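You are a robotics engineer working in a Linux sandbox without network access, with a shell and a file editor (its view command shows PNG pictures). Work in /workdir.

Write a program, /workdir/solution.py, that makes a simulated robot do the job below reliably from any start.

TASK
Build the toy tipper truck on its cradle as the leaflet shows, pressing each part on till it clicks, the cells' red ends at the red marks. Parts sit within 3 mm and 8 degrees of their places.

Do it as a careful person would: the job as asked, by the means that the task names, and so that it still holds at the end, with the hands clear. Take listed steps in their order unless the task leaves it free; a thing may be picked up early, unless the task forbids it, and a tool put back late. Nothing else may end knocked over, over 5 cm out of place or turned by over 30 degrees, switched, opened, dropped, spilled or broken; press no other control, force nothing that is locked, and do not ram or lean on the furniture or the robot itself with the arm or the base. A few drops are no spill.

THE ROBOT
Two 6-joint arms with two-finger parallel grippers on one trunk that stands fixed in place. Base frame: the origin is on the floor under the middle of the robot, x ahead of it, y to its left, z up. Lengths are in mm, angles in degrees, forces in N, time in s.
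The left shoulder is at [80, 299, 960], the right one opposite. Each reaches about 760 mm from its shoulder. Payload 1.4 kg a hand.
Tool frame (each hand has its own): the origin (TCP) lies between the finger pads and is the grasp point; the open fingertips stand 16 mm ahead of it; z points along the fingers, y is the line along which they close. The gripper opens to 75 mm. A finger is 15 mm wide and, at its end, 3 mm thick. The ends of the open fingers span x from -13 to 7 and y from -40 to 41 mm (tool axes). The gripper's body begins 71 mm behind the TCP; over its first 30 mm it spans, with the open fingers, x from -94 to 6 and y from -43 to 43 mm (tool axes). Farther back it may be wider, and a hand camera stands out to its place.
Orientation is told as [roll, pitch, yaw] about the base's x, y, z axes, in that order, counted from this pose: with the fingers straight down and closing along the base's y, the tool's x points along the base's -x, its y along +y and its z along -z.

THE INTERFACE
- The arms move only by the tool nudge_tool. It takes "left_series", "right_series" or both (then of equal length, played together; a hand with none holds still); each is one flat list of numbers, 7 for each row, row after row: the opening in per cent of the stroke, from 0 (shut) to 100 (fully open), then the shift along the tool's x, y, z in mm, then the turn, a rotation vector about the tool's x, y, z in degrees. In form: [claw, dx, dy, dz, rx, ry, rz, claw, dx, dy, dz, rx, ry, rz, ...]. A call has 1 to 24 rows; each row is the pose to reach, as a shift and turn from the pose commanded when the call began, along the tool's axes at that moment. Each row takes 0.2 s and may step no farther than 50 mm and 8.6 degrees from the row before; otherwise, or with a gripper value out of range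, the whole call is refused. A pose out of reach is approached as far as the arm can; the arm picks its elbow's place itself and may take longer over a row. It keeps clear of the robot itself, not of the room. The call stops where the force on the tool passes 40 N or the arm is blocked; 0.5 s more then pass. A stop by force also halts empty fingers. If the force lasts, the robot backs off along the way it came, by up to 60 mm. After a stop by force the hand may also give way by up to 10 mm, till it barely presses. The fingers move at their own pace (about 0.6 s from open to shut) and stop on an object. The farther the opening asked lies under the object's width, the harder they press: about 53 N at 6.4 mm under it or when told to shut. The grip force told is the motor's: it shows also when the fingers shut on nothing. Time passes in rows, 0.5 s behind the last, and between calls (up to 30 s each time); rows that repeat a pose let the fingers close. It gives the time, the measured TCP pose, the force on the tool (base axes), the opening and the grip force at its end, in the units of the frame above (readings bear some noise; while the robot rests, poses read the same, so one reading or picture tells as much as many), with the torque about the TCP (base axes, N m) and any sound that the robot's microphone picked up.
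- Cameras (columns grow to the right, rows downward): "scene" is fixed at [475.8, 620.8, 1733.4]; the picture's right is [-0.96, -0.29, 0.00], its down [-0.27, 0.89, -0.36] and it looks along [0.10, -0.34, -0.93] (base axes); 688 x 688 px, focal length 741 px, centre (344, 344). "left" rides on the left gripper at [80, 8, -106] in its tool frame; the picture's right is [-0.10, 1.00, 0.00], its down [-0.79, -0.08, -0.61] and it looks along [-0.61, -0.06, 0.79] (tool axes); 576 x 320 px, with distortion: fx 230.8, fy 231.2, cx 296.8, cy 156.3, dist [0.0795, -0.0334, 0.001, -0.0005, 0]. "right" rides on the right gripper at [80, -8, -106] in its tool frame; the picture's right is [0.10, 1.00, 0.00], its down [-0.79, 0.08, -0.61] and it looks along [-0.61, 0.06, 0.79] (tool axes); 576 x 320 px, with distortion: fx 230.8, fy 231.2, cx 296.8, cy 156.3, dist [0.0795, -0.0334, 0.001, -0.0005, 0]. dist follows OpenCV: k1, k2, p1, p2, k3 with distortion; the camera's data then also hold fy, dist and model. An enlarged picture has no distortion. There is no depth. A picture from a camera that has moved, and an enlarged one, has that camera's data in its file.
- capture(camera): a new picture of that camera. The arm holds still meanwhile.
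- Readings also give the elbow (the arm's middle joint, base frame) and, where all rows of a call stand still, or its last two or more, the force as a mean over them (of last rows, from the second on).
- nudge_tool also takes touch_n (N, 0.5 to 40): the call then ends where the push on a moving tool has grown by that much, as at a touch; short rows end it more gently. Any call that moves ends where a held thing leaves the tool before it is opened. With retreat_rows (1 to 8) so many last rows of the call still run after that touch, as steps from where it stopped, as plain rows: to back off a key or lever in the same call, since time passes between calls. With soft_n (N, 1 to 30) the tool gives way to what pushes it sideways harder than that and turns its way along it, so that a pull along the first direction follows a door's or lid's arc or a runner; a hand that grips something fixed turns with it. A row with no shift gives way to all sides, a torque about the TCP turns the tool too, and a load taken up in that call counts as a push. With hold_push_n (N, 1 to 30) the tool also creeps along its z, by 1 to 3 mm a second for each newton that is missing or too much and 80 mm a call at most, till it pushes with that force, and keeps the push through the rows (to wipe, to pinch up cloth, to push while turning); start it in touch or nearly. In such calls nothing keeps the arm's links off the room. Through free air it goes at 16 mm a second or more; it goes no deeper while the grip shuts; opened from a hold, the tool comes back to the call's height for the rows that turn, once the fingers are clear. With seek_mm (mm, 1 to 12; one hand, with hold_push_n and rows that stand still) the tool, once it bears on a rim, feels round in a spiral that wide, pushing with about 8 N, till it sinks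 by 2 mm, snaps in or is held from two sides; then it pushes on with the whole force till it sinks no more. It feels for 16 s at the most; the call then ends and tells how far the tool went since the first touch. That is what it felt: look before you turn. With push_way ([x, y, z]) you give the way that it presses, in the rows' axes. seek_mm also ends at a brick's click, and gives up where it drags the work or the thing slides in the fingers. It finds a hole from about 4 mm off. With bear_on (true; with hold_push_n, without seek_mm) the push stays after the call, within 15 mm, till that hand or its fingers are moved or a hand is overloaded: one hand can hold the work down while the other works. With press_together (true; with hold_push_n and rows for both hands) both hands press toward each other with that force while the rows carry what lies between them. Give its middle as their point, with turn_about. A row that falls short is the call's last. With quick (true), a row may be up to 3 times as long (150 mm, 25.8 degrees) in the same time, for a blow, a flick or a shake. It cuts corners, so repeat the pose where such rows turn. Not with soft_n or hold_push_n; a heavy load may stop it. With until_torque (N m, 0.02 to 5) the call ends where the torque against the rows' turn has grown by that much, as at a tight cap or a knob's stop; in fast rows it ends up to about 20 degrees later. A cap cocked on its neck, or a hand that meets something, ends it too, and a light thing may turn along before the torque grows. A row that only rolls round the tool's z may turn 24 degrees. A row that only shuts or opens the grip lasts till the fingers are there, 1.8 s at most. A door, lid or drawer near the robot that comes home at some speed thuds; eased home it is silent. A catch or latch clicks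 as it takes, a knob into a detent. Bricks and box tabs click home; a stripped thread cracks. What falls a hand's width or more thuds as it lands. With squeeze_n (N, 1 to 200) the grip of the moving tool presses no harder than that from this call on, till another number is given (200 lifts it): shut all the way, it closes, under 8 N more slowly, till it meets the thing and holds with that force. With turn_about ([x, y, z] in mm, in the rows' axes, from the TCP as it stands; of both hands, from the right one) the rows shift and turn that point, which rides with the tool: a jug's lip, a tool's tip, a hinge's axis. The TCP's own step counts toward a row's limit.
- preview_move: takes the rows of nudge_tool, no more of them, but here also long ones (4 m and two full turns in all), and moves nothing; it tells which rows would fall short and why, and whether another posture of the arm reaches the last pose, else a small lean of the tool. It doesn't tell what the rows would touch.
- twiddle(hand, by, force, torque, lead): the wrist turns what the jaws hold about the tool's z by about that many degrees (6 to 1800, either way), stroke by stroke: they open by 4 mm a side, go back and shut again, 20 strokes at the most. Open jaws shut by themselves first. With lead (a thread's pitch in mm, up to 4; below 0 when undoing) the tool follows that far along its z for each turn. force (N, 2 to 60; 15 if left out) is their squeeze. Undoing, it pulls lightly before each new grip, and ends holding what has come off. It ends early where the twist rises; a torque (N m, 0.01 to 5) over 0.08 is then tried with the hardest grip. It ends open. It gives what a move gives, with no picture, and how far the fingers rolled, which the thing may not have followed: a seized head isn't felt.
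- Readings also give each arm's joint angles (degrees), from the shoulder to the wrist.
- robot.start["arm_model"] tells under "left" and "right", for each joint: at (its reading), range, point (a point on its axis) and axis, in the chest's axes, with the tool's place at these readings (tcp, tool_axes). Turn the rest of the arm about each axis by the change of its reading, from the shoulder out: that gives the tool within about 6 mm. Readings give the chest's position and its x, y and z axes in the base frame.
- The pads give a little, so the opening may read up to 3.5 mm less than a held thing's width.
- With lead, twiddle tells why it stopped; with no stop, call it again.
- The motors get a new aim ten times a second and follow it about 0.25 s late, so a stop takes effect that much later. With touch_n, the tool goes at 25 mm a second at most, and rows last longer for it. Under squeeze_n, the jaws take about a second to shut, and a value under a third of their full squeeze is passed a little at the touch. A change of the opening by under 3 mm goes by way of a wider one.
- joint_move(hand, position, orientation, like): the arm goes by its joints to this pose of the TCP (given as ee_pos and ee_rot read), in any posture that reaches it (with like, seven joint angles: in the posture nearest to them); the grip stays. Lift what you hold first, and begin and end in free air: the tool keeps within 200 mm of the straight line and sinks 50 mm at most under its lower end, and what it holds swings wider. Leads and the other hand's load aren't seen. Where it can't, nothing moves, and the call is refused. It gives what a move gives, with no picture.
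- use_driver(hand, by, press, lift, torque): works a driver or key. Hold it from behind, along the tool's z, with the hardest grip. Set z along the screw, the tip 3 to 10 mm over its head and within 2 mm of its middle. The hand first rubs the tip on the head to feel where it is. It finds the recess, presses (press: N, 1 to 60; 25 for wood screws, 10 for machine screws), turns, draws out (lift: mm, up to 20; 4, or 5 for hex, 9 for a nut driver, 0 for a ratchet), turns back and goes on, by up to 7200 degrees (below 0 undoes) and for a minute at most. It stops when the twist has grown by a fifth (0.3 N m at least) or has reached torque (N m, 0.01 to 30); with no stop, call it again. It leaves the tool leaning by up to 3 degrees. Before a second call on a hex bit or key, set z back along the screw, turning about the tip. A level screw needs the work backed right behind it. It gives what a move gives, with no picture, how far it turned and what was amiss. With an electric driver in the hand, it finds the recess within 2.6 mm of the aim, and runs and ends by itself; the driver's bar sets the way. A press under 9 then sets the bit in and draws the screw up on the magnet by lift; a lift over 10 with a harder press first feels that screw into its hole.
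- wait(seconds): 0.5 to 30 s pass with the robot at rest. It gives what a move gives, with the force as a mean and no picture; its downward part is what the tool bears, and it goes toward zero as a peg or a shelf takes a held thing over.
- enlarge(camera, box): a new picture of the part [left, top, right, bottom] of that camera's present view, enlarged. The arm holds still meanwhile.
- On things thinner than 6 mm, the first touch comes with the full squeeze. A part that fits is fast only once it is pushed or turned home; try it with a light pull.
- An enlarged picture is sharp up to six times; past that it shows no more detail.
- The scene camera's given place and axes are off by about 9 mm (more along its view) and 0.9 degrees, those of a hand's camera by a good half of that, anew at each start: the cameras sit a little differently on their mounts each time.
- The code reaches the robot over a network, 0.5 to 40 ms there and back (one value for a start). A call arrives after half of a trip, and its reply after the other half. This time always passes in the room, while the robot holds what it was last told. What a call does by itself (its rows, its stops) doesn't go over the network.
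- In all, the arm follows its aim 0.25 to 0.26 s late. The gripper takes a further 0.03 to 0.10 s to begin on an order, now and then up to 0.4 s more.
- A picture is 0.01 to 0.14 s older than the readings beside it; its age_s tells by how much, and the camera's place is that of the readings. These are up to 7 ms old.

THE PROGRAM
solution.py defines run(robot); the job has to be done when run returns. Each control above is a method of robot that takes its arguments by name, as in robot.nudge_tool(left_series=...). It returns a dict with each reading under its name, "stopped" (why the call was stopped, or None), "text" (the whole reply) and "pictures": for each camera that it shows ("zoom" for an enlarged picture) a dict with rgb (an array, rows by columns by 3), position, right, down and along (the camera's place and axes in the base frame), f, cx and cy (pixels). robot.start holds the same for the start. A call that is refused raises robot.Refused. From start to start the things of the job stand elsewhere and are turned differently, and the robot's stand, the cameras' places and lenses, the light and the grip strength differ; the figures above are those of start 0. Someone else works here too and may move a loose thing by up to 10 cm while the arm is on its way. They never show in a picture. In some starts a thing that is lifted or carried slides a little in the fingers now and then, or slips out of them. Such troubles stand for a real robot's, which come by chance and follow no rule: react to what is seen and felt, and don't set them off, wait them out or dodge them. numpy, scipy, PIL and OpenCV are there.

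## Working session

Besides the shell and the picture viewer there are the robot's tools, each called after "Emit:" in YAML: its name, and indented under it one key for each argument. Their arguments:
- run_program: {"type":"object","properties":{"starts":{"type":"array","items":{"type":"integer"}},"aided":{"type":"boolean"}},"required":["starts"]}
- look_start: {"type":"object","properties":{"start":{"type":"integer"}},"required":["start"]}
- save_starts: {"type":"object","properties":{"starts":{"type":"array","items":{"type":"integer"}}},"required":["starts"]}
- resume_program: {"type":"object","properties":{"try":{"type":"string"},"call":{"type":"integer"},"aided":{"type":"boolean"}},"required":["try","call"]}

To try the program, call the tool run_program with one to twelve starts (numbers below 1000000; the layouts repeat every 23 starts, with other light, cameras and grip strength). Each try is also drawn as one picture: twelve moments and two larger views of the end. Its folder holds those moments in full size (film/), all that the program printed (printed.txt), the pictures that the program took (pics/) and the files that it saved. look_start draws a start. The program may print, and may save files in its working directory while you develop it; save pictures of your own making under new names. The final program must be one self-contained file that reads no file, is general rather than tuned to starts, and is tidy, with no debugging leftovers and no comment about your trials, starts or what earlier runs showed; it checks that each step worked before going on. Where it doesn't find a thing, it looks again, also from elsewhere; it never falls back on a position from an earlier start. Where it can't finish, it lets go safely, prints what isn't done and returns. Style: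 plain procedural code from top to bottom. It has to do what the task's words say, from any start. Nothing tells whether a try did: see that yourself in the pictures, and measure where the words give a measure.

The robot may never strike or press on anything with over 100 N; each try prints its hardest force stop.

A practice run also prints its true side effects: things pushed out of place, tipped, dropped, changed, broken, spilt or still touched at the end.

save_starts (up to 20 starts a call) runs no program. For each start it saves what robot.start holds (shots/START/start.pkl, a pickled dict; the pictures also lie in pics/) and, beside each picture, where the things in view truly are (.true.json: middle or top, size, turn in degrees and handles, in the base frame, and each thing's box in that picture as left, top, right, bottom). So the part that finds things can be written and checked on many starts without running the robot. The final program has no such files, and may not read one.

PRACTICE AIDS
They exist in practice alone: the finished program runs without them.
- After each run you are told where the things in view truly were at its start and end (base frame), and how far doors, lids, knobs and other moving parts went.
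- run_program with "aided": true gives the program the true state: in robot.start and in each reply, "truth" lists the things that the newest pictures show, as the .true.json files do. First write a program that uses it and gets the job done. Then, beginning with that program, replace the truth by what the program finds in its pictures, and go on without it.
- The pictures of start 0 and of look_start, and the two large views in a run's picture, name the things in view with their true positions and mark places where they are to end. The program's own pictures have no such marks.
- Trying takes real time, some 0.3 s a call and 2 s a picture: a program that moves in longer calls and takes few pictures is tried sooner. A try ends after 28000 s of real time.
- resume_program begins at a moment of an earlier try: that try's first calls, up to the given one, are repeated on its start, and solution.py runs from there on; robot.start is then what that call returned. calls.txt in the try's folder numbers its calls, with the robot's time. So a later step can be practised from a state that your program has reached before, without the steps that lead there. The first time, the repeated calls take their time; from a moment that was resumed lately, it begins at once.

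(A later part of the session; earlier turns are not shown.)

```bash
cd /workdir; cat src/3_see.py src/4_arm.py
```

```text
# ---------------------------------------------------------------- fitting shapes to pictures

BINS = 12


def find_edges(rgb):
    """Sub-pixel edge points of a picture, the angles of their normals and their strengths."""
    image = cv2.GaussianBlur(rgb.astype(np.float32), (0, 0), 1.0)
    gx, gy = (cv2.Sobel(image, -1, dx, 1 - dx) / 8 for dx in (1, 0))
    xx, xy, yy = (cv2.GaussianBlur(m.mean(2), (0, 0), 0.6) for m in (gx * gx, gx * gy, gy * gy))
    angle = np.arctan2(2 * xy, xx - yy) / 2
    strength = np.sqrt(np.hypot(xx - yy, 2 * xy))
    floor = np.maximum(2.2 * np.percentile(strength, 40), 0.5 + 0.007 * image.mean(2))
    rows, cols = np.indices(strength.shape, np.float32)
    nx, ny = np.cos(angle), np.sin(angle)
    ahead, behind = (cv2.remap(strength, cols + s * nx, rows + s * ny, cv2.INTER_LINEAR) for s in (1, -1))
    ridge = (strength > floor) & (strength > ahead) & (strength >= behind)
    ridge[:2] = ridge[-2:] = ridge[:, :2] = ridge[:, -2:] = False
    off = (ahead - behind)[ridge] / (2 * (2 * strength - ahead - behind)[ridge])
    places = np.c_[cols[ridge] + off * nx[ridge], rows[ridge] + off * ny[ridge]] + 0.5
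    return places, angle[ridge], (strength / floor)[ridge]


def edge_keys(pixels, angles):
    return np.c_[pixels, 4 * np.cos(2 * angles), 4 * np.sin(2 * angles)]


def set_edges(view, places, angles, strengths):
    view.places, view.angles, view.strengths = places, angles, strengths
    view.tree = cKDTree(edge_keys(places, angles))


def make_view(picture, balance=1):
    view = SimpleNamespace(rgb=picture["rgb"], size=np.array(picture["rgb"].shape[1::-1]), f=picture["f"],
                           centre=np.array([picture["cx"], picture["cy"]]),
                           pose=from_axes(*(picture[k] for k in ("position", "right", "down", "along"))),
                           balance=balance, blockers=[], maps={})
    set_edges(view, *find_edges(view.rgb))
    return view


def project(view, points):
    local = apply(inv(view.pose), points)
    return view.centre + view.f * local[..., :2] / np.maximum(local[..., 2:], 1)


def cells_of(view, pixels):
    """Rows and columns of pixels; those outside the picture fall on its rim."""
    return tuple(pixels[..., k].clip(0, view.size[k] - 1).astype(int) for k in (1, 0))


def colour_map(view, colour):
    """Which pixels show a colour, or any of several."""
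    if colour not in view.maps:
        balanced = (view.rgb / 255 * view.balance).clip(0, 1).astype(np.float32)
        hsv = cv2.cvtColor(cv2.GaussianBlur(balanced, (0, 0), 0.8), cv2.COLOR_RGB2HSV)
        hsv[..., 0] = (hsv[..., 0] + 60) % 360 - 60
        hsv[..., 1] *= np.minimum(hsv[..., 2] / 0.33, 1)
        mask = np.any([((hsv >= COLOURS[one][::2]) & (hsv <= np.add(COLOURS[one][1::2], 0.001))).all(2)
                       for one in colour.split()], 0)
        mask[[0, -1]] = mask[:, [0, -1]] = False
        view.maps[colour] = mask
    return view.maps[colour]


def shows(view, colour, points):
    return colour_map(view, colour)[cells_of(view, project(view, points))]


def edge_map(view, width):
    """For each direction, how much nearer each pixel is to such an edge than its surroundings are."""
    if width not in view.maps:
        layers = []
        for k in range(BINS):
            near = abs(wrap(view.angles - k * np.pi / BINS, np.pi)) < 0.27
            layer = 0
            for least in (1, 3):
                free = np.ones(view.rgb.shape[:2], np.uint8)
                free[cells_of(view, view.places[near & (view.strengths > least)])] = 0
                distance = np.minimum(cv2.distanceTransform(free, cv2.DIST_L2, 3), 10 * width)
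                layer = layer + np.exp(-0.5 * (distance / width) ** 2) / 2
            layer -= 0.7 * cv2.blur(layer, (int(8 * width) + 9,) * 2)
            layer[[0, -1]] = layer[:, [0, -1]] = 0
            layers.append(layer)
        view.maps[width] = np.array(layers)
    return view.maps[width]


def in_sight(view, points, blockers):
    """The numbers of the points that lie in the picture and behind none of the blockers."""
    pixels = project(view, points)
    keep = np.flatnonzero(((pixels > 3) & (pixels < view.size - 3)).all(1))
    for form, place in blockers:
        keep = keep[~hidden(apply(inv(place), points[keep]), apply(inv(place), view.pose[:3, 3]), form)]
    return keep


def visible_edges(form, pose, view):
    """Points about 4 pixels apart on the edges that a view shows, and their directions (shape's frame)."""
    points, along = edge_points(form, apply(inv(pose), view.pose[:3, 3]), 4 / view.f)
    keep = in_sight(view, apply(pose, points), view.blockers + [(form, pose)])
    return points[keep], along[keep]


def image_edges(view, points, along):
    """Pixels of edge points and the angles of their edges' normals in the picture."""
    pixels = project(view, points)
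    tangent = project(view, points + 0.1 * along) - pixels
    return pixels, np.arctan2(tangent[..., 0], -tangent[..., 1])


def match_edges(view, pixels, angles):
    """For each edge point: its normal, the miss along it to the nearest like edge of the picture, and how
    far off that edge is. An edge of the picture counts only for the nearest of two that run side by side."""
    normals = np.c_[np.cos(angles), np.sin(angles)]
    keys = edge_keys(pixels, angles)
    apart, index = view.tree.query(keys)
    miss = ((view.places[index] - pixels) * normals).sum(1)
    hits = pixels + normals * miss[:, None]
    rivals = cKDTree(keys).query(edge_keys(hits, angles), k=4)[1].clip(0, len(keys) - 1)
    offset = hits[:, None] - pixels[rivals]
    across = abs((offset * normals[rivals]).sum(2))
    beside = (length(offset) ** 2 - across ** 2 < 7) & (abs(np.cos(angles[rivals] - angles[:, None])) > 0.95)
    taken = (beside & (across + 0.3 < abs(miss)[:, None])).any(1)
    return normals, miss, np.where(taken, 99, apart)


def pixel_rates(view, place, state, points):
    pixels = project(view, apply(place(state), points))
    return np.stack([(project(view, apply(place(state + 0.01 * e), points)) - pixels) / 0.01
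                     for e in np.eye(len(state))], -1)


def direction_bins(angles):
    return np.rint(angles * BINS / np.pi).astype(int) % BINS


def search(place, count, sights):
    """The best states of a swarm that narrows down on maps of the pictures' edges."""
    rng, start, seen = np.random.default_rng(0), np.zeros(count), []
    pose = place(start)
    for form, view in sights:
        points, along = visible_edges(form, pose, view)
        some = rng.permutation(len(points))[:350]
        pixels, angles = image_edges(view, apply(pose, points[some]), along[some] @ pose[:3, :3].T)
        seen.append((view, pixels, pixel_rates(view, place, start, points[some]), direction_bins(angles)))
    rates = np.vstack([s[2] for s in seen]).reshape(-1, count)
    if len(rates) < 20:
        return []
    sensitivity = rates.T @ rates / len(rates)
    swarm = rng.normal(size=(3000, count)) * 1.2
    for width in [w for w in (8, 5, 3) if w ** 2 < np.trace(sensitivity)] + [2, 1.3]:
        score = -1.5 * (swarm ** 2).sum(1)
        for view, pixels, rate, bins in seen:
            moved = pixels + (swarm @ rate.reshape(-1, count).T).reshape(len(swarm), -1, 2)
            score += edge_map(view, width)[(bins, *cells_of(view, moved))].sum(1)
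        best = swarm[np.argsort(-score)[:100]]
        spread = np.linalg.cholesky(np.linalg.inv(sensitivity / (0.5 * width) ** 2 + 4 * np.eye(count)))
        swarm = np.vstack([best, np.repeat(best, 12, 0) + rng.normal(size=(1200, count)) @ spread.T])
    chosen = []
    for state in best:
        if all((state - other) @ sensitivity @ (state - other) > 4 for other in chosen):
            chosen.append(state)
    return chosen[:3]


def refine(place, state, sights):
    """Least squares on the distances to the pictures' edges."""
    for widths in ((2.5, 2, 1.5, 1.2), (1.2, 1, 0.8, 0.8, 0.8)):
        seen = [(view, *visible_edges(form, place(state), view)) for form, view in sights]
        for width in widths:
            information, pull, found, pose = np.eye(len(state)), -state, np.zeros(0), place(state)
            for view, points, along in (s for s in seen if len(s[1]) > 4):
                pixels, angles = image_edges(view, apply(pose, points), along @ pose[:3, :3].T)
                normals, miss, apart = match_edges(view, pixels, angles)
                rates = np.einsum("ni,nik->nk", normals, pixel_rates(view, place, state, points))
                scale = view.f / length(apply(pose, points) - view.pose[:3, 3])
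                width_here = width * np.maximum(1, 0.4 * scale)
                fits = (apart < 2 + 2 * width_here) / (1 + (miss / width_here) ** 2) ** 2
                weight = fits / (0.6 + (0.6 * scale) ** 2)
                information += (rates.T * weight) @ rates
                pull = pull + rates.T @ (weight * miss)
                found = np.r_[found, fits * (apart < 2 + width_here)]
            state = state + np.linalg.solve(information, pull)
    return SimpleNamespace(pose=place(state), state=state, information=information, count=len(found),
                           share=(found.sum() - 0.5 * state @ state) / max(len(found), 30))


def fit(sights, pose, spread, pivot=None):
    """Fit one pose to pairs of a shape and a view. spread: how far it may be off along and about the pivot's axes,
    as six figures or as the columns of a matrix. The result's share tells how much of its edges is there."""
    pivot = pose if pivot is None else pivot
    axes = spread if np.ndim(spread) == 2 else np.diag(spread)[:, np.array(spread) > 0]
    rest = inv(pivot) @ pose

    def place(state):
        return pivot @ from_six(axes @ state) @ rest

    starts = [np.zeros(axes.shape[1])] + search(place, axes.shape[1], sights)
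    return max((refine(place, state, sights) for state in starts), key=lambda result: result.share)


def facing_spots(view, sort, pose):
    """The colours and places (in its frame) of those spots of a thing that it doesn't hide from the view."""
    colours, spots = (np.array(column) for column in zip(*sort.spots))
    eye = apply(inv(pose), view.pose[:3, 3])
    facing = ~hidden(spots + 6 * eye / length(eye), eye, sort.form)
    return colours[facing], spots[facing]


def colour_share(view, sort, pose):
    """How many of a thing's coloured spots show, less how much of its main colour lies all round it."""
    colours, spots = facing_spots(view, sort, pose)
    spots = apply(pose, spots)
    shown = [shows(view, colours[k], spots[k]) for k in in_sight(view, spots, view.blockers)]
    outline = cv2.convexHull(project(view, apply(pose, sort.form.corners)).astype(np.float32))[:, 0]
    outward = outline - outline.mean(0)
    around = outline + outward / length(outward)[:, None] * 5 * view.f / length((pose - view.pose)[:3, 3])
    main_colour = colour_map(view, sort.spots[0][0])
    return np.sum(shown) / max(len(shown), 1) - 0.5 * main_colour[cells_of(view, around)].mean()


def detect(view, sort, candidates, count, least=0.62):
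    """The likeliest poses of a sort of thing by colours and edges. candidates: turns, each with places to try."""
    scores, poses = [], []
    for turned, places in (candidate for candidate in candidates if len(candidate[1])):
        spots = zip(*facing_spots(view, sort, shift(*places.mean(0)) @ turned))
        shown = np.mean([shows(view, colour, places + apply(turned, spot)) for colour, spot in spots], 0)
        places, shown = places[shown > least], shown[shown > least]
        if not len(places):
            continue
        eye = apply(inv(shift(*places.mean(0)) @ turned), view.pose[:3, 3])
        points, along = edge_points(sort.form, eye, 1.5 / length(eye))
        some = np.random.default_rng(0).permutation(len(points))[:250]
        some = some[~hidden(points[some], eye, sort.form)][:90]
        pixels, angles = image_edges(view, places[:, None] + apply(turned, points[some]), along[some] @ turned[:3, :3].T)
        near = edge_map(view, max(2, round(1.8 * view.f / length(eye))))
        score = near[(direction_bins(angles), *cells_of(view, pixels))].mean(1) + 0.7 * shown
        scores += list(np.sort(score)[-60:])
        poses += [shift(*place) @ turned for place in places[np.argsort(score)[-60:]]]
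    poses, chosen = np.reshape(poses, (-1, 4, 4))[np.argsort(scores)[::-1]], []
    while len(poses) and len(chosen) < count:
        chosen.append(poses[0])
        apart = length(apply(poses - poses[0], [sort.middle])[:, 0])
        poses = poses[(apart > 14) | (length(gap(poses, poses[0])[:, 3:]) > 50)]
    return chosen


def detect_upright(view, name, places, count):
    """The likeliest poses of a kind of thing that stands upright near any of these places, with their scores."""
    sort = KINDS[name]
    places = places[shows(view, sort.spots[0][0], places + sort.spots[0][1])]
    poses = detect(view, sort, [(turn(z=angle), places) for angle in np.arange(0, sort.period, 7.5)], 5 + 2 * count)
    fits = [fit([(sort.form, view)], pose, (3, 3, 0, 0, 0, 5 * (sort.period > 1))) for pose in poses]
    return best_apart([(f.share + colour_share(view, sort, f.pose), f.pose) for f in fits])[:count]


def best_apart(results, least=13):
    """Scored poses from the best down, without those that lie at the place of a better one."""
    chosen = []
    for score, pose in sorted(results, key=lambda result: -result[0]):
        if all(length((pose - other)[:2, 3]) >= least for _, other in chosen):
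            chosen.append((score, pose))
    return chosen


# ---------------------------------------------------------------- the arm

JOINTS = [0, 1, 3, 4, 5, 6]
STIFFNESS = np.array([80, 80, 80, 10, 10, 10])  # N m for each radian
SLIDING = np.array([0.2, 0.95, 0.7, 0.55, 0.33, 0.3])  # how far friction holds a moving joint behind its command
STICKING = np.array([0.3, 1.2, 1.25, 0.9, 0.5, 0.45])  # and a resting one
STROKE = 75
DOWN = np.array([0.0, 0, -1])


class Trouble(Exception):
    """A step went otherwise than it should."""


def make_arm(start, side):
    model = start["arm_model"][side]
    chest = np.subtract(start[side + "_ee_pos"], model["tcp"])
    points, axes = np.array(model["point"])[JOINTS] + chest, np.array(model["axis"])[JOINTS]
    axes /= length(axes)[:, None]
    twists = np.zeros((6, 4, 4))
    twists[:, :3, :3], twists[:, :3, 3] = np.cross(np.eye(3), axes[:, None]), np.cross(points, axes)
    return SimpleNamespace(points=points, axes=axes, twists=twists, at=np.array(model["at"])[JOINTS],
                           limits=np.array(model["range"])[JOINTS].T,
                           tool=from_axes(model["tcp"] + chest, *model["tool_axes"]))


def forward(arm, joints):
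    """Tool poses in the base frame for joint angles, and how the tool shifts and turns with each joint."""
    angles = np.radians(joints - arm.at)[..., None, None]
    links = np.eye(4) + np.sin(angles) * arm.twists + (1 - np.cos(angles)) * (arm.twists @ arm.twists)
    for k in range(1, 6):
        links[..., k, :, :] = links[..., k - 1, :, :] @ links[..., k, :, :]
    poses = links[..., 5, :, :] @ arm.tool
    axes, points = ((links[..., :3, :3] @ v[..., None])[..., 0] for v in (arm.axes, arm.points))
    levers = poses[..., None, :3, 3] - points - links[..., :3, 3]
    return poses, np.swapaxes(np.concatenate([np.radians(np.cross(axes, levers)), axes], -1), -1, -2)


def solve(arm, goals, joints):
    """Joint angles for tool poses in the base frame, and how far they keep from the joints' ends."""
    weights = np.array([1, 1, 1, 3, 3, 3])
    joints = np.broadcast_to(joints, goals.shape[:-2] + (6,))
    for _ in range(22):
        poses, rates = forward(arm, joints)
        miss, rates = gap(goals, poses) * weights, rates * weights[:, None]
        if length(miss).max() < 0.01:
            break
        across = np.swapaxes(rates, -1, -2)
        step = np.linalg.solve(across @ rates + 0.02 * np.eye(6), across @ miss[..., None])[..., 0]
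        joints = joints + step * np.minimum(1, 30 / abs(step).max(-1, keepdims=True).clip(1e-9))
        joints[..., 2], joints[..., 5] = joints[..., 2].clip(18), wrap(joints[..., 5])
    room = np.minimum(joints - arm.limits[0] - [0, 0, 20, 0, 8, 0], arm.limits[1] - [0, 0, 0, 0, 8, 0] - joints)
    return joints, np.where(length(miss) < 0.1, room.min(-1), -99)


def tool_pose(job, joints=None, errors=None):
    """Where the tool truly is. errors: of the six joint readings, of the base's pose and of the tool's."""
    errors = job.errors if errors is None else errors
    read = forward(job.arm, (job.joints if joints is None else joints) + errors[:6])[0]
    return from_six(errors[6:12]) @ job.base @ read @ from_six(errors[12:])


def reach(job, goals, near=None):
    """The joint readings at which the tool truly has these poses, and the room left in the joints."""
    goals = inv(from_six(job.errors[6:12]) @ job.base) @ goals @ inv(from_six(job.errors[12:]))
    if near is None:
        near = np.tile([0.0, 40, 70, 40, 90, 0], goals.shape[:-2] + (1,))
        outward = goals[..., :3, 3] - 150 * goals[..., :3, 2] - job.arm.points[0]
        near[..., 0] = -np.degrees(np.arctan2(outward[..., 1], outward[..., 0]))
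    joints, room = solve(job.arm, goals, near)
    return joints - job.errors[:6], room


def take_readings(job, reply):
    read = shift(*reply["left_ee_pos"]) @ turn(*reply["left_ee_rot"]) @ turn(y=180)
    joints = np.array(reply["left_joint angles"])[JOINTS]
    job.joints = solve(job.arm, read, joints)[0] if abs(joints[2] - 14) > 8 else joints
    job.width, job.reply = reply["left_width"], reply
    job.force = job.base[:3, :3] @ reply.get("left_mean force", reply["left_wrist_force"])


def send(job, commands, touching=False, **options):
    """Play joint commands as rows, with more rows put in where the steps are long."""
    rows = []
    for last, command in zip([job.command] + list(commands), commands):
        step = to_six(inv(forward(job.arm, last)[0]) @ forward(job.arm, command)[0])
        count = int(max(length(step[:3]) / 35, length(step[3:]) / 6.5, abs(command - last).max() / 6)) + 1
        rows += list(np.linspace(last, command, count + 1)[1:].clip(job.arm.limits[0] + 1, job.arm.limits[1] - 1))
    for first in range(0, len(rows), 20):
        part = np.array(rows[first:first + 20])
        steps = to_six(inv(forward(job.arm, job.command)[0]) @ forward(job.arm, part)[0])
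        series = np.c_[np.full(len(part), np.clip(100 * job.opening / STROKE, 0, 100)), steps]
        take_readings(job, job.robot.nudge_tool(left_series=series.ravel().tolist(), **options))
        job.command = part[-1]
        check_reply(job, touching)


def listen(job, reply):
    """Keep track of whether the part in work has clicked home, and of whether it came off again."""
    for sound in re.findall(r"\b(snap|pop)\b", reply["text"]):
        job.clicked = sound == "snap"


def check_reply(job, touching=False):
    """A lost part is trouble, and so is a stop, unless the hand was meant to touch something."""
    listen(job, job.reply)
    if job.reply["stopped"]:
        job.command = job.joints
    if job.held and ("left the tool" in str(job.reply["stopped"]) or job.width < job.held_width / 3):
        thing, job.held = job.held, None
        thing.pose, thing.lost = tool_pose(job) @ job.in_hand, True
        raise Trouble(f"the {thing.name} left the fingers")
    if job.reply["stopped"] and not touching:
        raise Trouble(job.reply["stopped"])


def jump(job, joints):
    """Go to joint angles through free air. Afterwards the commanded pose is known exactly."""
    pose = forward(job.arm, joints)[0] @ turn(y=180)
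    angles = Rotation.from_matrix(pose[:3, :3]).as_euler("xyz", degrees=True)
    try:
        take_readings(job, job.robot.joint_move(hand="left", position=pose[:3, 3].tolist(), orientation=angles.tolist(),
                                                like=np.insert(joints, 2, 0).tolist()))
    except job.robot.Refused:
        return send(job, [joints])
    job.command = joints
    check_reply(job)


def leads(job, path):
    """How far the commands must run ahead of a path for the joints to follow it in spite of friction."""
    lead, result = (job.command - job.joints).clip(-STICKING, STICKING), []
    turned = job.joints
    for joints in path:
        moving = abs(joints - turned) > 0.04
        lead = np.where(moving, np.sign(joints - turned) * SLIDING, lead)
        turned = np.where(moving, joints, turned)
        result.append(lead)
    return np.array(result)


def follow(job, path, **options):
    send(job, path + leads(job, path), **options)


def line(job, start, goal, near, step):
    """Joint angles along the straight way from one tool pose to another, as far as it lies within reach."""
    way = to_six(inv(start) @ goal)
    count = int(max(length(way[:3]), 4 * length(way[3:])) / step) + 1
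    joints, room = reach(job, np.array([start @ from_six(way * (k + 1) / count) for k in range(count)]), near)
    if room[-1] < -3.5:
        raise Trouble("the hand can't reach there")
    return joints[room >= -3.5]


def glide(job, goal):
    follow(job, line(job, tool_pose(job), goal, job.joints, 10))


def settle(job, goal, way, across, along):
    """Come to a pose along a way, anew and with a corrected lead till it is met that well across and along it.
    Joints that would stick take a run-up first. Gives the lead of the commands over the joints."""
    path = line(job, shift(*-way * [12, 12, 26]) @ goal, goal, job.joints, 7)
    motion = path[-1] - path[0]
    sense = np.where(abs(motion) > 0.1, np.sign(motion), 1)
    run_up = path[0] - sense * (2.4 * STICKING - abs(motion)).clip(0)
    lead = 0.8 * SLIDING * sense
    for gain, leeway in ((0.6, 1), (0.4, 1.2), (0.3, 1.4), (0.3, 1.8), (0.3, 2.2), (0, 1)):
        send(job, np.vstack([path[0], run_up, run_up, path[0], path]) + lead)
        miss = gap(goal, tool_pose(job))[:3]
        if length(np.cross(miss, way)) < across * leeway and abs(miss @ way) < along * leeway:
            break
        lead = lead + gain * (path[-1] - job.joints).clip(-STICKING, STICKING)
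    return lead


def jaws(job, opening, **options):
    job.opening = opening
    send(job, [job.command], **options)


def push_lead(job, joints, force):
    """How far the commands must run ahead of the soft joints for the tool to push with a force."""
    rates = np.degrees(forward(job.arm, joints)[1][:3]) / 1000
    return np.degrees(rates.T @ job.base[:3, :3].T @ force / STIFFNESS)
```

```bash
cd /workdir; cat src/5_look.py src/6_plan.py
```

```text
# ---------------------------------------------------------------- looking

BODY = box(-94, 8, -65, 65, -120, -60)


def joined(things):
    return shape([apply(thing.pose, solid) for thing in things for solid in KINDS[thing.name].form.solids])


def middle_of(thing):
    return apply(thing.pose, KINDS[thing.name].middle)


def truck(job):
    return [thing for thing in job.things if thing.fitted]


def look(job, points, camera="left"):
    """An enlarged picture that takes in these points, and what hides things in it."""
    lens, tool = job.robot.start["pictures"][camera], tool_pose(job)
    pose, least = (tool @ job.eye, 0.3) if camera == "left" else (job.scene, 0.2)
    size = np.array(lens["rgb"].shape[1::-1])
    local = apply(inv(pose), points)
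    pixels = ([lens["cx"], lens["cy"]] + 1.03 * lens["f"] * local[:, :2] / local[:, 2:].clip(20)).clip(0, size)
    half = size * np.clip(((np.ptp(pixels, axis=0) + 30) / size).max(), least, 1) / 2
    middle = ((pixels.min(0) + pixels.max(0)) / 2).clip(half, size - half)
    frame = np.r_[middle - half, middle + half].round().astype(int).tolist()
    reply = job.robot.enlarge(camera=camera, box=frame)
    listen(job, reply)
    view = make_view(reply["pictures"]["zoom"], job.balance[camera])
    view.pose = pose
    if job.held:
        job.held.pose = tool @ job.in_hand
    view.hand = (shape(finger_solids(job.width) + carriage_solids(job.width) + [BODY]), tool)
    return block(job, view, [])


def block(job, view, leave_out):
    """The view with the hand and all things but these as what may hide something."""
    view.blockers = [view.hand] + [(KINDS[thing.name].form, thing.pose) for thing in others(job, *leave_out)]
    return view


def others(job, *things):
    return [thing for thing in job.things if not thing.lost and all(thing is not t for t in things)]


def calibrate_eye(job):
    """Find how the camera sits on the hand from how the fingers show in it."""
    sights = []
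    for opening in (STROKE, 45, 22):
        jaws(job, opening)
        view = look(job, apply(tool_pose(job), box(-10, 10, -opening / 2 - 8, opening / 2 + 8, -25, 22)))
        view.pose, view.blockers = job.eye, []
        sights.append((shape(finger_solids(job.width)), view))
    result = fit(sights, np.eye(4), (7, 5, 7, 0.4, 0.4, 0.4))
    if result.share > 0.3:
        job.eye = inv(result.pose) @ job.eye
    return result.share > 0.3


def locate_hand(job, view):
    """Correct the arm's errors by how the cradle and the truck show in a view (a Kalman step)."""
    tool = tool_pose(job)
    pivot = shift(*tool[:3, 3])
    job.doubt += np.diag(np.r_[np.full(6, 0.1), np.zeros(12)] ** 2)
    rates = np.transpose([gap(tool, tool_pose(job, errors=job.errors + 0.01 * e)) / 0.01 for e in np.eye(18)])
    spread = np.linalg.cholesky(rates @ job.doubt @ rates.T)
    result = fit([(joined(truck(job)), block(job, view, truck(job)))], np.eye(4), spread, pivot)
    if result.share < 0.22:
        return False
    gain = job.doubt @ rates.T @ inv(spread).T
    job.errors = job.errors + gain @ result.state
    job.doubt -= gain @ (np.eye(6) - inv(result.information)) @ gain.T
    view.pose, view.hand = tool_pose(job) @ job.eye, (view.hand[0], tool_pose(job))
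    if job.held:
        job.held.pose[:] = tool_pose(job) @ job.in_hand
    return True


def corners(things, margin=0):
    """The corners of boxes round things."""
    return np.vstack([apply(t.pose, box(*np.c_[KINDS[t.name].low - margin, KINDS[t.name].high + margin].ravel()))
                      for t in things])


def locate_truck(job, view):
    """Correct the arm's errors, and follow the truck through the play that it has in the cradle."""
    if not locate_hand(job, view):
        raise Trouble("the truck doesn't show as it should")
    parts = truck(job)[1:]
    if parts:
        result = fit([(joined(parts), block(job, view, parts))], np.eye(4), (0.5, 0.5, 0, 0, 0, 0.3), parts[0].pose)
        for part in parts:
            part.pose[:] = result.pose @ part.pose


def locate(job, view, thing, spread, pivot=None):
    return fit([(KINDS[thing.name].form, block(job, view, [thing]))], thing.pose, spread, pivot)


def locate_held(job, view):
    """Find how the held thing lies between the fingers; it may have slid or turned there."""
    pads = tool_pose(job) @ shift(z=8)
    askew = 10 if job.held.name == "beacon" else 1.5
    kept, slid = (locate(job, view, job.held, spread, pads)
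                  for spread in ((0.6, 0.4, 0.6, 0.5, 0.8, 0.5), (4, 0.8, 4, askew, 9, askew)))
    result = slid if slid.share > kept.share + 0.08 else kept
    if result.share < 0.22:
        result = locate(job, view, job.held, (8, 1, 8, askew, 20, askew), pads)
    if result.share < 0.22:
        raise Trouble(f"the {job.held.name} doesn't show in the fingers")
    job.held.pose[:] = result.pose
    job.in_hand = inv(tool_pose(job)) @ result.pose


def right_way_round(view, pose):
    """A wheel's pose, turned round if need be: its hole is darker than the face round it, its hub is lighter."""
    side = np.sign(apply(inv(pose), view.pose[:3, 3])[1])
    rings = (round_bar(1, (0, 0), *((8 * side, r) for r in radii)) for radii in ((0, 0.6, 1.2), (5, 7, 9, 10.5)))
    middle, face = (np.percentile(view.rgb[cells_of(view, project(view, apply(pose, ring)))][:, :2].mean(1), 15)
                    for ring in rings)
    return pose if (middle < 0.95 * face) == (side > 0) else pose @ turn(z=180)


# ---------------------------------------------------------------- keeping clear

FINGER_SKIN = np.vstack([skin(finger_solids(0)[:1], 3), skin(finger_solids(0)[1:2], 7), skin(carriage_solids(0)[:1], 14)])
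BODY_SKIN = skin([BODY, box(-80, -10, -35, 35, -200, -120)], 16)
CAMERA_SKIN = skin([box(-13, 13, -13, 13, -27, 0)], 7)
TABLE = np.array([0, 0, 1, 0])
LEAFLET = np.array([0, -0.866, 0.5, 54])  # the plane that the leaflet leans behind


def hand_skin(job, width):
    finger = FINGER_SKIN + [0, width / 2, 0]
    return np.vstack([finger, finger * [1, -1, 1], BODY_SKIN, apply(job.eye, CAMERA_SKIN)])


def clearance(tools, points, things, most=20, planes=(TABLE, LEAFLET)):
    """For each tool pose, how far points that ride on the tool keep from table, leaflet and things."""
    least = np.full(len(tools), float(most))
    for plane in planes:
        local = plane @ tools
        least = np.minimum(least, (local[:, :3] @ points.T).min(1) + local[:, 3])
    for thing in things:
        form = KINDS[thing.name].form
        middle = (form.corners.min(0) + form.corners.max(0)) / 2
        radius = length(form.corners - middle).max() + most
        poses = inv(thing.pose) @ tools
        centres = apply(inv(poses), [middle])[:, 0]
        pose, point = np.nonzero((centres ** 2).sum(1)[:, None] - 2 * centres @ points.T + (points ** 2).sum(1) < radius ** 2)
        local = np.einsum("nij,nj->ni", poses[pose, :3, :3], points[point]) + poses[pose, :3, 3]
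        np.minimum.at(least, pose, distance(local, form, most))
    return least


def raised(job, joints, height):
    """Joint angles that have the tool higher, and leaning more if they must."""
    for lean in (0, 6, 12, 20, 30):
        tool = tool_pose(job, joints)
        axis = np.cross(tool[:3, 3] - apply(job.base, job.arm.points[0]), [0, 0, 1])
        goal = shift(*tool[:3, 3] + [0, 0, height]) @ from_six(np.r_[0, 0, 0, lean * axis / length(axis)]) @ shift(*-tool[:3, 3]) @ tool
        higher, room = reach(job, goal, joints)
        if room > 1:
            return higher
    return joints - [0, height / 9, 0, 0, 0, 0]


def travel(job, goal):
    """Go to joint angles, by as low a way as keeps the hand and what it holds clear of everything."""
    points = hand_skin(job, job.width)
    if job.held:
        points = np.vstack([points, apply(job.in_hand, KINDS[job.held.name].skin)])
    heights = (0, 30, 60, 100, 150)
    ups, downs = ([raised(job, joints, h) if h else joints for h in heights] for joints in (job.joints, goal))
    ways = []
    for up, down in sorted(np.ndindex(5, 5), key=sum):
        corners = [job.joints, ups[up], downs[down], goal]
        legs = [np.linspace(a, b, int(length((b - a) * [10, 9, 7, 4, 4, 2]) / 18) + 2)[1:]
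                for a, b in zip(corners, corners[1:]) if abs(a - b).max() > 0.01]
        tools = tool_pose(job, np.vstack([job.joints] + legs))
        clear = clearance(tools, points, others(job, job.held))
        wanted = np.minimum(16, np.minimum(*(clear[k] - 3 + 0.2 * length((tools - tools[k])[:, :3, 3]) for k in (0, -1))))
        ways.append(((clear - wanted).min(), legs))
        if ways[-1][0] >= 0:
            break
    for leg in max(ways, key=lambda way: way[0])[1]:
        follow(job, np.vstack([leg[1:-1:2], leg[-1]]))
    jump(job, job.joints)


def approach(job, goal, offset):
    """Travel to a tool pose shifted by an offset, or by as much of it as the arm reaches."""
    travel(job, line(job, shift(*offset) @ goal, goal, None, 2)[0])


def hand_pose(anchor, azimuth, tilt, roll=0):
    """The tool pose that has the fingertips' lower corner at the anchor. The fingers lean from straight down
    by tilt toward the azimuth, and that plane is rolled about the azimuth's line."""
    return shift(*anchor) @ turn(z=azimuth) @ turn(x=roll) @ turn(y=180 - tilt) @ shift(-6.5, 0, -16)


def grips(name, far=False):
    """Ways to hold a kind of thing: the tool's poses in its frame, the widths between the pads and demerits.
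    With far, also those that reach farthest and serve only to fetch it nearer."""
    def ways(width, anchors, azimuths, tilts, best, twist=0, roll=0, demerit=0.0):
        return [(turn(z=azimuth) @ hand_pose((-back, side, height), twist, tilt, roll), width,
                 demerit + abs(tilt - best) / 25 + (twist + roll) / 20 + k / 5)
                for k, (back, side, height) in enumerate(anchors) for azimuth in azimuths for tilt in tilts]

    if name == "chassis":
        found = (ways(54, [(50, 0, 8)], [180], range(10, 55, 4), 24)
                 + ways(54, [(10, 0, 6)], [0], range(0, 49, 4), 20, demerit=1))
    elif name == "axle":
        found = ways(30, [(6, 0, 8.5)], [0, 180], range(20, 53, 4), 28)
    elif name == "gearbox":
        found = (ways(26, [(-1, 0, 12.5), (3, 0, 12.5)], [180], range(0, 57, 4), 36)
                 + ways(26, [(6, 0, 12.5)], [0], range(0, 49, 4), 20))
    elif name == "cell":
        found = ways(14, [(5, 0, -3.5)], [0, 180], range(-12, 49, 4), 24)
    elif name == "cover":
        found = ways(54, [(6, 0, 9)], [0, 180], range(10, 59, 4), 30)
    elif name == "wheel":
        found = (ways(44, [(4, 0, -5), (0, 0, -5), (-3, 0, -5)], [90, -90], range(16, 57, 4), 30)
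                 + ways(44, [(-5.5, 0, -5), (-8, 0, -5)], [90, -90], range(40, 57, 4), 40, demerit=0.6))
    elif name == "cab":
        found = (ways(52, [(4, 0, 30)], [180, 0], range(10, 67, 4), 34)
                 + ways(52, [(16, 0, 30)], [180], range(50, 67, 2), 34))
    elif name == "bed":
        found = ways(58, [(0, 0, 14), (20, 0, 16), (40, 0, 22)], [180], range(10, 63, 4), 34)
        found += far * ways(3, [(39, 27.5, 33)], [180], range(40, 69, 2), 40, demerit=1)
        for twist in far * (0, 12, 24):
            found += ways(3, [(6, -59.5, 33)], [90], range(40, 69, 2), 40, twist=twist, demerit=1)
    else:
        found = ways(16, [(3, 0, 4)], range(-45, 46, 15), range(12, 53, 4), 28)
        for roll, back, height in far * ((0, 3, 6), (0, 0, 7.5), (12, 0, 7.5), (18, 0, 7.5), (24, 0, 7.5), (29, 0, 8)):
            found += ways(16, [(back, 0, height)], [-0.8 * roll], np.arange(50, 59, 0.5), 28, roll=roll, demerit=1 - back / 5)
    return [np.array(column) for column in zip(*found)]


def grips_all_round(name, pose):
    """Ways to hold a thing that lies anyhow, told as by grips: from all sides that have the fingers point down."""
    spins = range(-60, 91, 30) if on_end(name, pose) else [0]
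    found = []
    for axis, width, place in HANDLES[name]:
        for spin, sense, depth in product(spins, (0, 180), (5, 1) if name in AXES else (5, 1, -3.5)):
            handle = spun(name, spin) @ shift(*place) @ turn(z=sense + 90 * (axis == 0))
            ways = (handle @ turn(y=angle) @ shift(z=depth - 16) for angle in range(0, 360, 3))
            found += [(way, width, (5 - depth) / 6 + abs(spin) / 200) for way in ways
                      if -0.68 < -(pose @ way)[2, 0] < 0.82 and (pose @ way)[2, 2] < -0.56]
    return [np.array(column) for column in zip(*found)]


def squared(grip):
    """A grip as it is once the pads have turned flat faces square to themselves."""
    pad, across = apply(grip, [3, 0, 10]), grip[:3, 1]
    return shift(*pad) @ from_six(np.r_[0, 0, 0, np.degrees(np.cross(across, across.round()))]) @ shift(*-pad) @ grip


def rate(job, thing, tools, widths, spare, way=DOWN, force=0):
    """A mark in mm for how well the hand can hold a thing at these tool poses, having come along a way."""
    joints, room = reach(job, tools)
    for k in np.flatnonzero(room > 0) if force else ():
        pushing = joints[k] + push_lead(job, joints[k], force * way)
        room[k] = min(room[k], (pushing - job.arm.limits[0]).min(), (job.arm.limits[1] - pushing).min())
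    before, room_before = reach(job, shift(*-18 * way) @ tools, joints)
    elbow = np.minimum(joints, before)[:, 2]  # a nearly straight arm moves coarsely
    marks = np.min([room, room_before + 3, (elbow - 21) / 8], 0).clip(max=8)
    for width in set(widths):
        points = hand_skin(job, min(width + spare, STROKE))
        for back in (0, 14):
            some = np.flatnonzero((widths == width) & (marks > -4))
            clear = clearance(shift(*-back * way) @ tools[some], points, others(job, thing), 8)
            marks[some] = np.minimum(marks[some], clear)
    return marks


def merit(*marks):
    """One figure for several marks: the least counts most, and little is gained past 3 mm."""
    return np.minimum(np.min(np.broadcast_arrays(*marks), 0), 3) + 0.05 * sum(marks)


def seat_pose(seat, offset=np.eye(4)):
    """Where a part is to be; an offset is taken about its origin, along the axes of what it sits on."""
    return seat.on.pose @ shift(*seat.place) @ offset @ seat.turned


def rate_seats(job, thing, seats, poses, widths):
    """A mark for each seat and each grip."""
    return np.array([rate(job, thing, seat_pose(seat) @ poses, widths, 3, seat.way, seat.most) for seat in seats])


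def table_room(job, tools, widths):
    """How far the hand keeps from the table at tool poses."""
    return clearance(tools, hand_skin(job, min(widths.max() + 12, STROKE)), [], 8, [TABLE])


def resting_places(job, thing, lie):
    """Free places to set a thing down in a lie, and their demerits: spots on the table where parts lay,
    and the holders of its kind."""
    spots = [middle_of(new_thing(other.name, other.home))[:2] for other in job.things
             if other.name in PARTS and other.home is not None and not KINDS[other.name].rest]
    spots.sort(key=lambda spot: length(spot - apply(job.base, job.arm.points[0])[:2]))
    places = [shift(*spot) @ turn(z=angle) @ lying(thing.name, lie) for spot in spots[:4] for angle in range(0, 360, 12)]
    held = KINDS[thing.name].rest and lie == UPRIGHT
    holders = [other.home @ turn(z=angle) for other in job.things if held and other.name == thing.name
               for angle in (0, 180)]
    demerits = np.r_[np.full(len(places), 2.0 * bool(held)), np.zeros(len(holders))]
    places = np.array(places + holders)
    obstacles = [other for other in others(job, thing) if other.name != "holder"]
    free = clearance(places, KINDS[thing.name].skin, obstacles, 12, [LEAFLET])
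    return places[free >= free.max() - 3], demerits[free >= free.max() - 3]


def onward(job, thing, seats, lie):
    """The grips that take a thing on from a lie, as grips tells them, and marks for them where they lead:
    at a seat, or on the table in a better lie."""
    if lie == UPRIGHT:
        poses, widths, demerits = grips(thing.name)
        return poses, widths, demerits, rate_seats(job, thing, seats, poses, widths).max(0)
    poses, widths, demerits = grips_all_round(thing.name, lying(thing.name, lie))
    marks = np.max([table_room(job, lying(thing.name, better) @ poses, widths)
                    for better in better_lies(thing.name, lie)], 0)
    return poses, widths, demerits, np.minimum(marks, table_room(job, lying(thing.name, lie) @ poses, widths))


def staging(job, thing, seats, lie, poses, widths):
    """For each of these grips, the merit and the pose of the best place to set the thing down in a lie,
    from where it can be taken on."""
    next_poses, next_widths, demerits, marks = onward(job, thing, seats, lie)
    places, drawbacks = resting_places(job, thing, lie)
    again = np.max([merit(rate(job, thing, places @ next_poses[k], next_widths[[k] * len(places)], 12), marks[k])
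                    - demerits[k] for k in np.argsort(demerits - merit(marks))[:4]], 0) - drawbacks
    places, again = (values[np.argsort(-again)[:480 // len(poses)]] for values in (places, again))
    merits = np.array([again + merit(rate(job, thing, places @ pose, np.full(len(places), width), 12))
                       for pose, width in zip(poses, widths)])
    return merits.max(1), places[merits.argmax(1)]


def out_of_reach(job, thing):
    """Whether it is the beacon, standing so far off that only the fingertips get to it."""
    far = length((thing.pose[:3, 3] - apply(job.base, job.arm.points[0]))[:2]) > 640
    return far and thing.name == "beacon" and lie_of(thing) == UPRIGHT


def choose_grip(job, thing, seats):
    """The best grip for a thing where it lies, and its width. Unless it serves at a seat, also the lie
    in which it is to set the thing down first."""
    lie = lie_of(thing)
    if lie == UPRIGHT:
        poses, widths, demerits, seated = onward(job, thing, seats, lie)
        here = rate(job, thing, thing.pose @ poses, widths, 8)
        direct = merit(here, seated) - demerits
        best = direct.argmax()
        good = thing.taken or direct[best] > (merit(8, seated) - demerits).max() - 2
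        if good and min(here[best], seated[best]) > 0.5:
            return poses[best], widths[best], None
        poses, widths, demerits = grips(thing.name, far=True)
        here = rate(job, thing, thing.pose @ poses, widths, 8)
        if out_of_reach(job, thing) and here.max() > -2:
            return poses[(merit(here) - demerits).argmax()], widths[0], lie
    if lie != UPRIGHT or (here.max() < 0.5 and thing.taken):
        poses, widths, demerits = grips_all_round(thing.name, thing.pose)
        here = rate(job, None, thing.pose @ poses, widths, 8)
    for aim in better_lies(thing.name, lie) + [lie]:
        marks = np.minimum(here, table_room(job, lying(thing.name, aim) @ poses, widths))
        if marks.max() > (-2 if aim == lie else 1):
            some = np.flatnonzero(marks > min(marks.max() - 0.7, 3))
            some = some[np.argsort(demerits[some], kind="stable")][:48]
            some = some[::len(some) // 12 + 1]
            later = staging(job, thing, seats, aim, poses[some], widths[some])[0]
            best = some[(merit(here[some]) - 0.5 * demerits[some] + later).argmax()]
            if aim == lie or later.max() > 1.5:
                return poses[best], widths[best], aim
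    raise Trouble(f"the hand can't get at the {thing.name}")
```

```bash
cd /workdir; cat src/7_survey.py
```

```text
# ---------------------------------------------------------------- finding the things on the table

TABLE_HEIGHTS = (750, 800, 700, 850, 650)
WORK_AREA = np.mgrid[-380:351:4, -260:81:4, 0:1].reshape(3, -1).T
WIDE_AREA = np.mgrid[-400:421:3, -290:141:3, 0:1].reshape(3, -1).T
PLAINEST_FIRST = ("cell", "bed", "cab", "cover", "beacon", "axle", "chassis", "wheel", "gearbox")
ASIDE_OF_TABLE = shift(150, 520, 1000) @ turn(z=60) @ turn(y=180)


def new_thing(name, pose=None):
    """A thing of the job. Without a pose it counts as lost till it is found."""
    return SimpleNamespace(name=name, pose=pose, home=pose, lost=pose is None, fitted=False, taken=False,
                           sought=False)


def balance_colours(job, view, camera):
    spots = np.array([spot for _, spot in KINDS["cradle"].spots])
    shown = spots[in_sight(view, spots, [view.hand])]
    if len(shown):
        job.balance[camera] = CRADLE_COLOUR / np.median(view.rgb[cells_of(view, project(view, shown))], 0).clip(60)


def find_cradle(job):
    """Find the cradle with the scene camera and make its frame the one that places are told in."""
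    view = make_view(job.robot.capture(camera="scene")["pictures"]["scene"])
    places = np.mgrid[150:900:5, -500:1000:5, 0:1].reshape(3, -1).T
    places = places[length(places[:, :2] - job.arm.points[0, :2]) < 780]
    found = (pose for height in TABLE_HEIGHTS
             for score, pose in detect_upright(view, "cradle", places + [0, 0, height], 1) if score > 1.12)
    pose, job.scene = next(found, None), view.pose
    if pose is None:
        raise Trouble("the cradle doesn't show")
    if apply(inv(pose), job.arm.points[0])[1] > 0:
        pose = pose @ turn(z=180)
    view = look(job, corners([new_thing("cradle", pose)], 40), "scene")
    sight = apply(inv(pose), view.pose[:3, 3])
    spread = np.diag([3.0, 3, 0, 0, 0, 2])
    spread[:3, 2] = 25 * sight / length(sight)
    job.base = inv(fit([(KINDS["cradle"].form, view)], pose, spread[:, [0, 1, 2, 5]]).pose)
    job.scene = view.pose = job.base @ view.pose
    view.hand = (view.hand[0], tool_pose(job))
    balance_colours(job, view, "scene")
    job.things[0].pose, job.things[0].lost, job.things[0].fitted = np.eye(4), False, True


def best_way_round(view, name, pose, spread):
    """Fit a thing as it is thought to lie and turned round: the best score of edges and colours, and that pose."""
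    middle = shift(*KINDS[name].middle)
    angles = dict(cover=(0, 90), cab=(0, 90, 180, 270), wheel=(0,)).get(name, range(0, KINDS[name].period, 180))
    fits = [fit([(KINDS[name].form, view)], pose @ middle @ turn(z=angle) @ inv(middle), spread) for angle in angles]
    score, pose = max(((f.share + colour_share(view, KINDS[name], f.pose), f.pose) for f in fits), key=lambda pair: pair[0])
    return score, right_way_round(view, pose) if name == "wheel" else pose


def bearing(job, place):
    """The direction from the shoulder to a place."""
    x, y, _ = place - apply(job.base, job.arm.points[0])
    return np.degrees(np.arctan2(y, x))


def facing_out(job, name, pose):
    """A pose, spun to suit the arm if it is that of a round thing whose axis stands upright."""
    if not on_end(name, pose):
        return pose
    x, y, _ = pose[:3, HANDLES[name][0][0]]
    return pose @ spun(name, (bearing(job, pose[:3, 3]) + 90 - np.degrees(np.arctan2(y, x))) * pose[2, AXES[name]].round())


def spot(job, view, camera, thing):
    """Look for a lost thing in a view of the table, and make sure of it in a closer one."""
    places = WORK_AREA + [0, 0, KINDS[thing.name].rest]
    for other in (other for other in others(job) if other.name != "holder"):
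        local, size = apply(inv(other.pose), places), KINDS[other.name]
        places = places[((local < size.low - 6) | (local > size.high + 6))[:, :2].any(1)]
    best = 1.0
    for _, pose in detect_upright(block(job, view, []), thing.name, places, 3):
        close = look(job, corners([new_thing(thing.name, pose)], 20), camera)
        score, pose = best_way_round(close, thing.name, pose, (2, 2, 0, 0, 0, 3 * (KINDS[thing.name].period > 1)))
        if score > best:
            best, thing.pose, thing.lost = score, facing_out(job, thing.name, pose), False
        if best > 1.2:
            break


def spot_lost(job, camera):
    view = look(job, WORK_AREA, camera)
    for thing in sorted((t for t in job.things if t.lost), key=lambda t: PLAINEST_FIRST.index(t.name)):
        spot(job, view, camera, thing)


def step_aside(job):
    travel(job, solve(job.arm, ASIDE_OF_TABLE, job.joints)[0])


def survey(job):
    """Find the lost things: with the scene camera, and failing that with the hand's, from several places."""
    step_aside(job)
    spot_lost(job, "scene")
    for anchor, azimuth, tilt in (((30, -190, 130), 110, 5), ((-110, -130, 130), 150, 25), ((200, -130, 130), 90, 0)):
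        if any(thing.lost for thing in job.things):
            travel(job, reach(job, hand_pose(anchor, azimuth, tilt))[0])
            spot_lost(job, "left")


def note_table(job, thing):
    """Keep a picture of the table with a thing blotted out, to tell later where that thing has got to."""
    step_aside(job)
    view = look(job, WIDE_AREA, "scene")
    job.before = view.rgb.astype(np.float32)
    if not thing.lost:
        cv2.fillConvexPoly(job.before, cv2.convexHull(project(view, corners([thing])).astype(np.int32)), (-99,) * 3)


def changes(job, view):
    """Masks of the largest patches in which a view differs from the picture that was kept."""
    gain = np.median((view.rgb + 1.0) / (job.before.clip(0) + 1))
    difference = abs(cv2.GaussianBlur(view.rgb - gain * job.before, (0, 0), 1)).max(2)
    mask = cv2.morphologyEx(np.uint8(difference > 9 + 3 * np.median(difference)), cv2.MORPH_OPEN, np.ones((3, 3)))
    count, labels = cv2.connectedComponents(cv2.dilate(mask, np.ones((13, 13))))
    patches = [mask * (labels == label) for label in range(1, count)]
    return sorted((patch for patch in patches if patch.sum() > 30), key=lambda patch: -int(patch.sum()))[:4]


def look_at_change(job, view, patch):
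    """A close view of a patch of change, with no edges but those in it."""
    pixels = np.argwhere(patch)[:, ::-1]
    rays = np.c_[(np.vstack([pixels.min(0) - 10, pixels.max(0) + 10]) - view.centre) / view.f, np.ones(2)]
    close = look(job, apply(view.pose, 1000 * rays), "scene")
    scale = close.f / view.f
    mask = cv2.warpAffine(patch, np.c_[scale * np.eye(2), close.centre - scale * (view.centre - 0.5)], close.size)
    close.maps["change"] = mask > 0
    inside = cv2.dilate(mask, np.ones((int(6 * scale),) * 2))[cells_of(close, close.places)] > 0
    set_edges(close, close.places[inside], close.angles[inside], close.strengths[inside])
    return close


def relief(job):
    """A function that tells how high the known things reach at places on the table."""
    def cells(points):
        return tuple(np.moveaxis(points[..., :2] / 2 + 350, -1, 0).astype(int).clip(0, 699))

    tops = np.zeros((700, 700))
    for other in others(job):
        points = apply(other.pose, skin(KINDS[other.name].form.solids, 1.5))
        np.maximum.at(tops, cells(points), points[:, 2])
    return lambda points: tops[cells(points)]


def fallen_poses(view, name, ground):
    """Turns that a fallen thing may have, each with the places near a change where it would rest on the ground."""
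    floor = WIDE_AREA + ground(WIDE_AREA)[:, None] * [0, 0, 1]
    area = WIDE_AREA[np.any([shows(view, "change", floor + [0, 0, height]) for height in (7, 16, 28, 44)], 0)]
    lies = dict(cell=[(0, -25), (0, -12), (0, 0), (0, 12), (0, 25)], wheel=[(x, 0) for x in range(0, 91, 15)],
                beacon=[(0, y) for y in range(0, 181, 30)]).get(name, [UPRIGHT] + LIES.get(name, []))
    points = np.random.default_rng(0).permutation(KINDS[name].skin)[:200]
    for lie in lies:
        for angle in range(0, 1 if on_end(name, turn(*lie)) else 360, 12):
            turned = turn(z=angle) @ turn(*lie) @ shift(*-KINDS[name].middle)
            body = apply(turned, points)
            heights = (ground(area[:, None] + 0.85 * body) - body[:, 2]).max(1)
            yield turned, area + heights[:, None] * [0, 0, 1]


def fit_fallen(job, view, name, pose, ground):
    """The score and the pose of a fit that lets a thing lean. What nearly lies flat on the table is made to,
    and what leans on nothing or lies in the leaflet scores less."""
    sort = KINDS[name]
    spread = np.diag(np.array(freedom(name, 3, 7), float))
    spread[:3, :3] = pose[:3, :3].T * [3, 3, 1.5]
    result = fit([(sort.form, view)], pose, spread[:, spread.any(0)], pose @ shift(*sort.middle))
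    score = result.share * result.count / (result.count + 50) + 0.6 * colour_share(view, fallen(name), result.pose)
    thing = new_thing(name, result.pose)
    flat, middle = lying(name, lie_of(thing)), middle_of(thing)
    flat = turn(z=heading(thing.pose @ inv(flat))) @ flat
    floor = ground(middle + 0.7 * apply(flat, sort.skin)).max()
    score -= 0.3 * (clearance(thing.pose[None], sort.skin, [], 0, [LEAFLET])[0] < -24)
    if floor < 8 and length(gap(thing.pose, flat)[3:]) < 9:
        sight = view.pose[:3, 3] - middle
        x, y, _ = middle + sight * (floor + apply(flat, sort.middle)[2] - middle[2]) / sight[2]
        return score + 0.06, shift(x, y, floor) @ flat
    return score - 0.25 * (clearance(thing.pose[None], sort.skin, others(job), 6, [LEAFLET])[0] > 5), thing.pose


def spot_fallen(job, view, thing, seats):
    """The best score and pose for a thing that may lie anyhow, or in a seat, in a view of a change."""
    ground = relief(job)
    poses = detect(view, fallen(thing.name), fallen_poses(view, thing.name, ground), 10, 0.3)
    poses += [shift(*-2 * seat.way) @ seat_pose(seat) for seat in seats
              if shows(view, "change", apply(seat_pose(seat), KINDS[thing.name].skin)).mean() > 0.1]
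    results = [fit_fallen(job, view, thing.name, pose, ground) for pose in poses]
    return max(results, key=lambda result: result[0], default=(0, None))


def seek(job, thing, seats):
    """Find a thing that fell or was moved: among what has changed on the table, or else anywhere."""
    step_aside(job)
    view, best, found = look(job, WIDE_AREA, "scene"), 0.66, None
    for patch in changes(job, view):
        close = look_at_change(job, view, patch)
        score, pose = spot_fallen(job, close, thing, seats) if len(close.places) > 30 else (0, None)
        if score > best:
            best, found = score, right_way_round(close, pose) if thing.name == "wheel" else pose
    if found is None:
        return survey(job)
    thing.pose, thing.lost, thing.sought = facing_out(job, thing.name, found), False, True


def find_hand(job):
    """Learn how the hand truly stands by looking at the cradle from several sides."""
    seen = 0
    for anchor, azimuth, tilt in (((30, -65, 150), 115, 15), ((0, -10, 110), 110, 25),
                                  ((-30, 0, 110), 180, 35), ((40, -30, 100), 75, 40)):
        travel(job, reach(job, hand_pose(anchor, azimuth, tilt))[0])
        view = look(job, corners(truck(job), 10 if seen else 60))
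        if locate_hand(job, view):
            if not seen and len(truck(job)) == 1:
                balance_colours(job, view, "left")
            seen += 1
    if seen < 2:
        raise Trouble("the hand's camera doesn't see the cradle")
```

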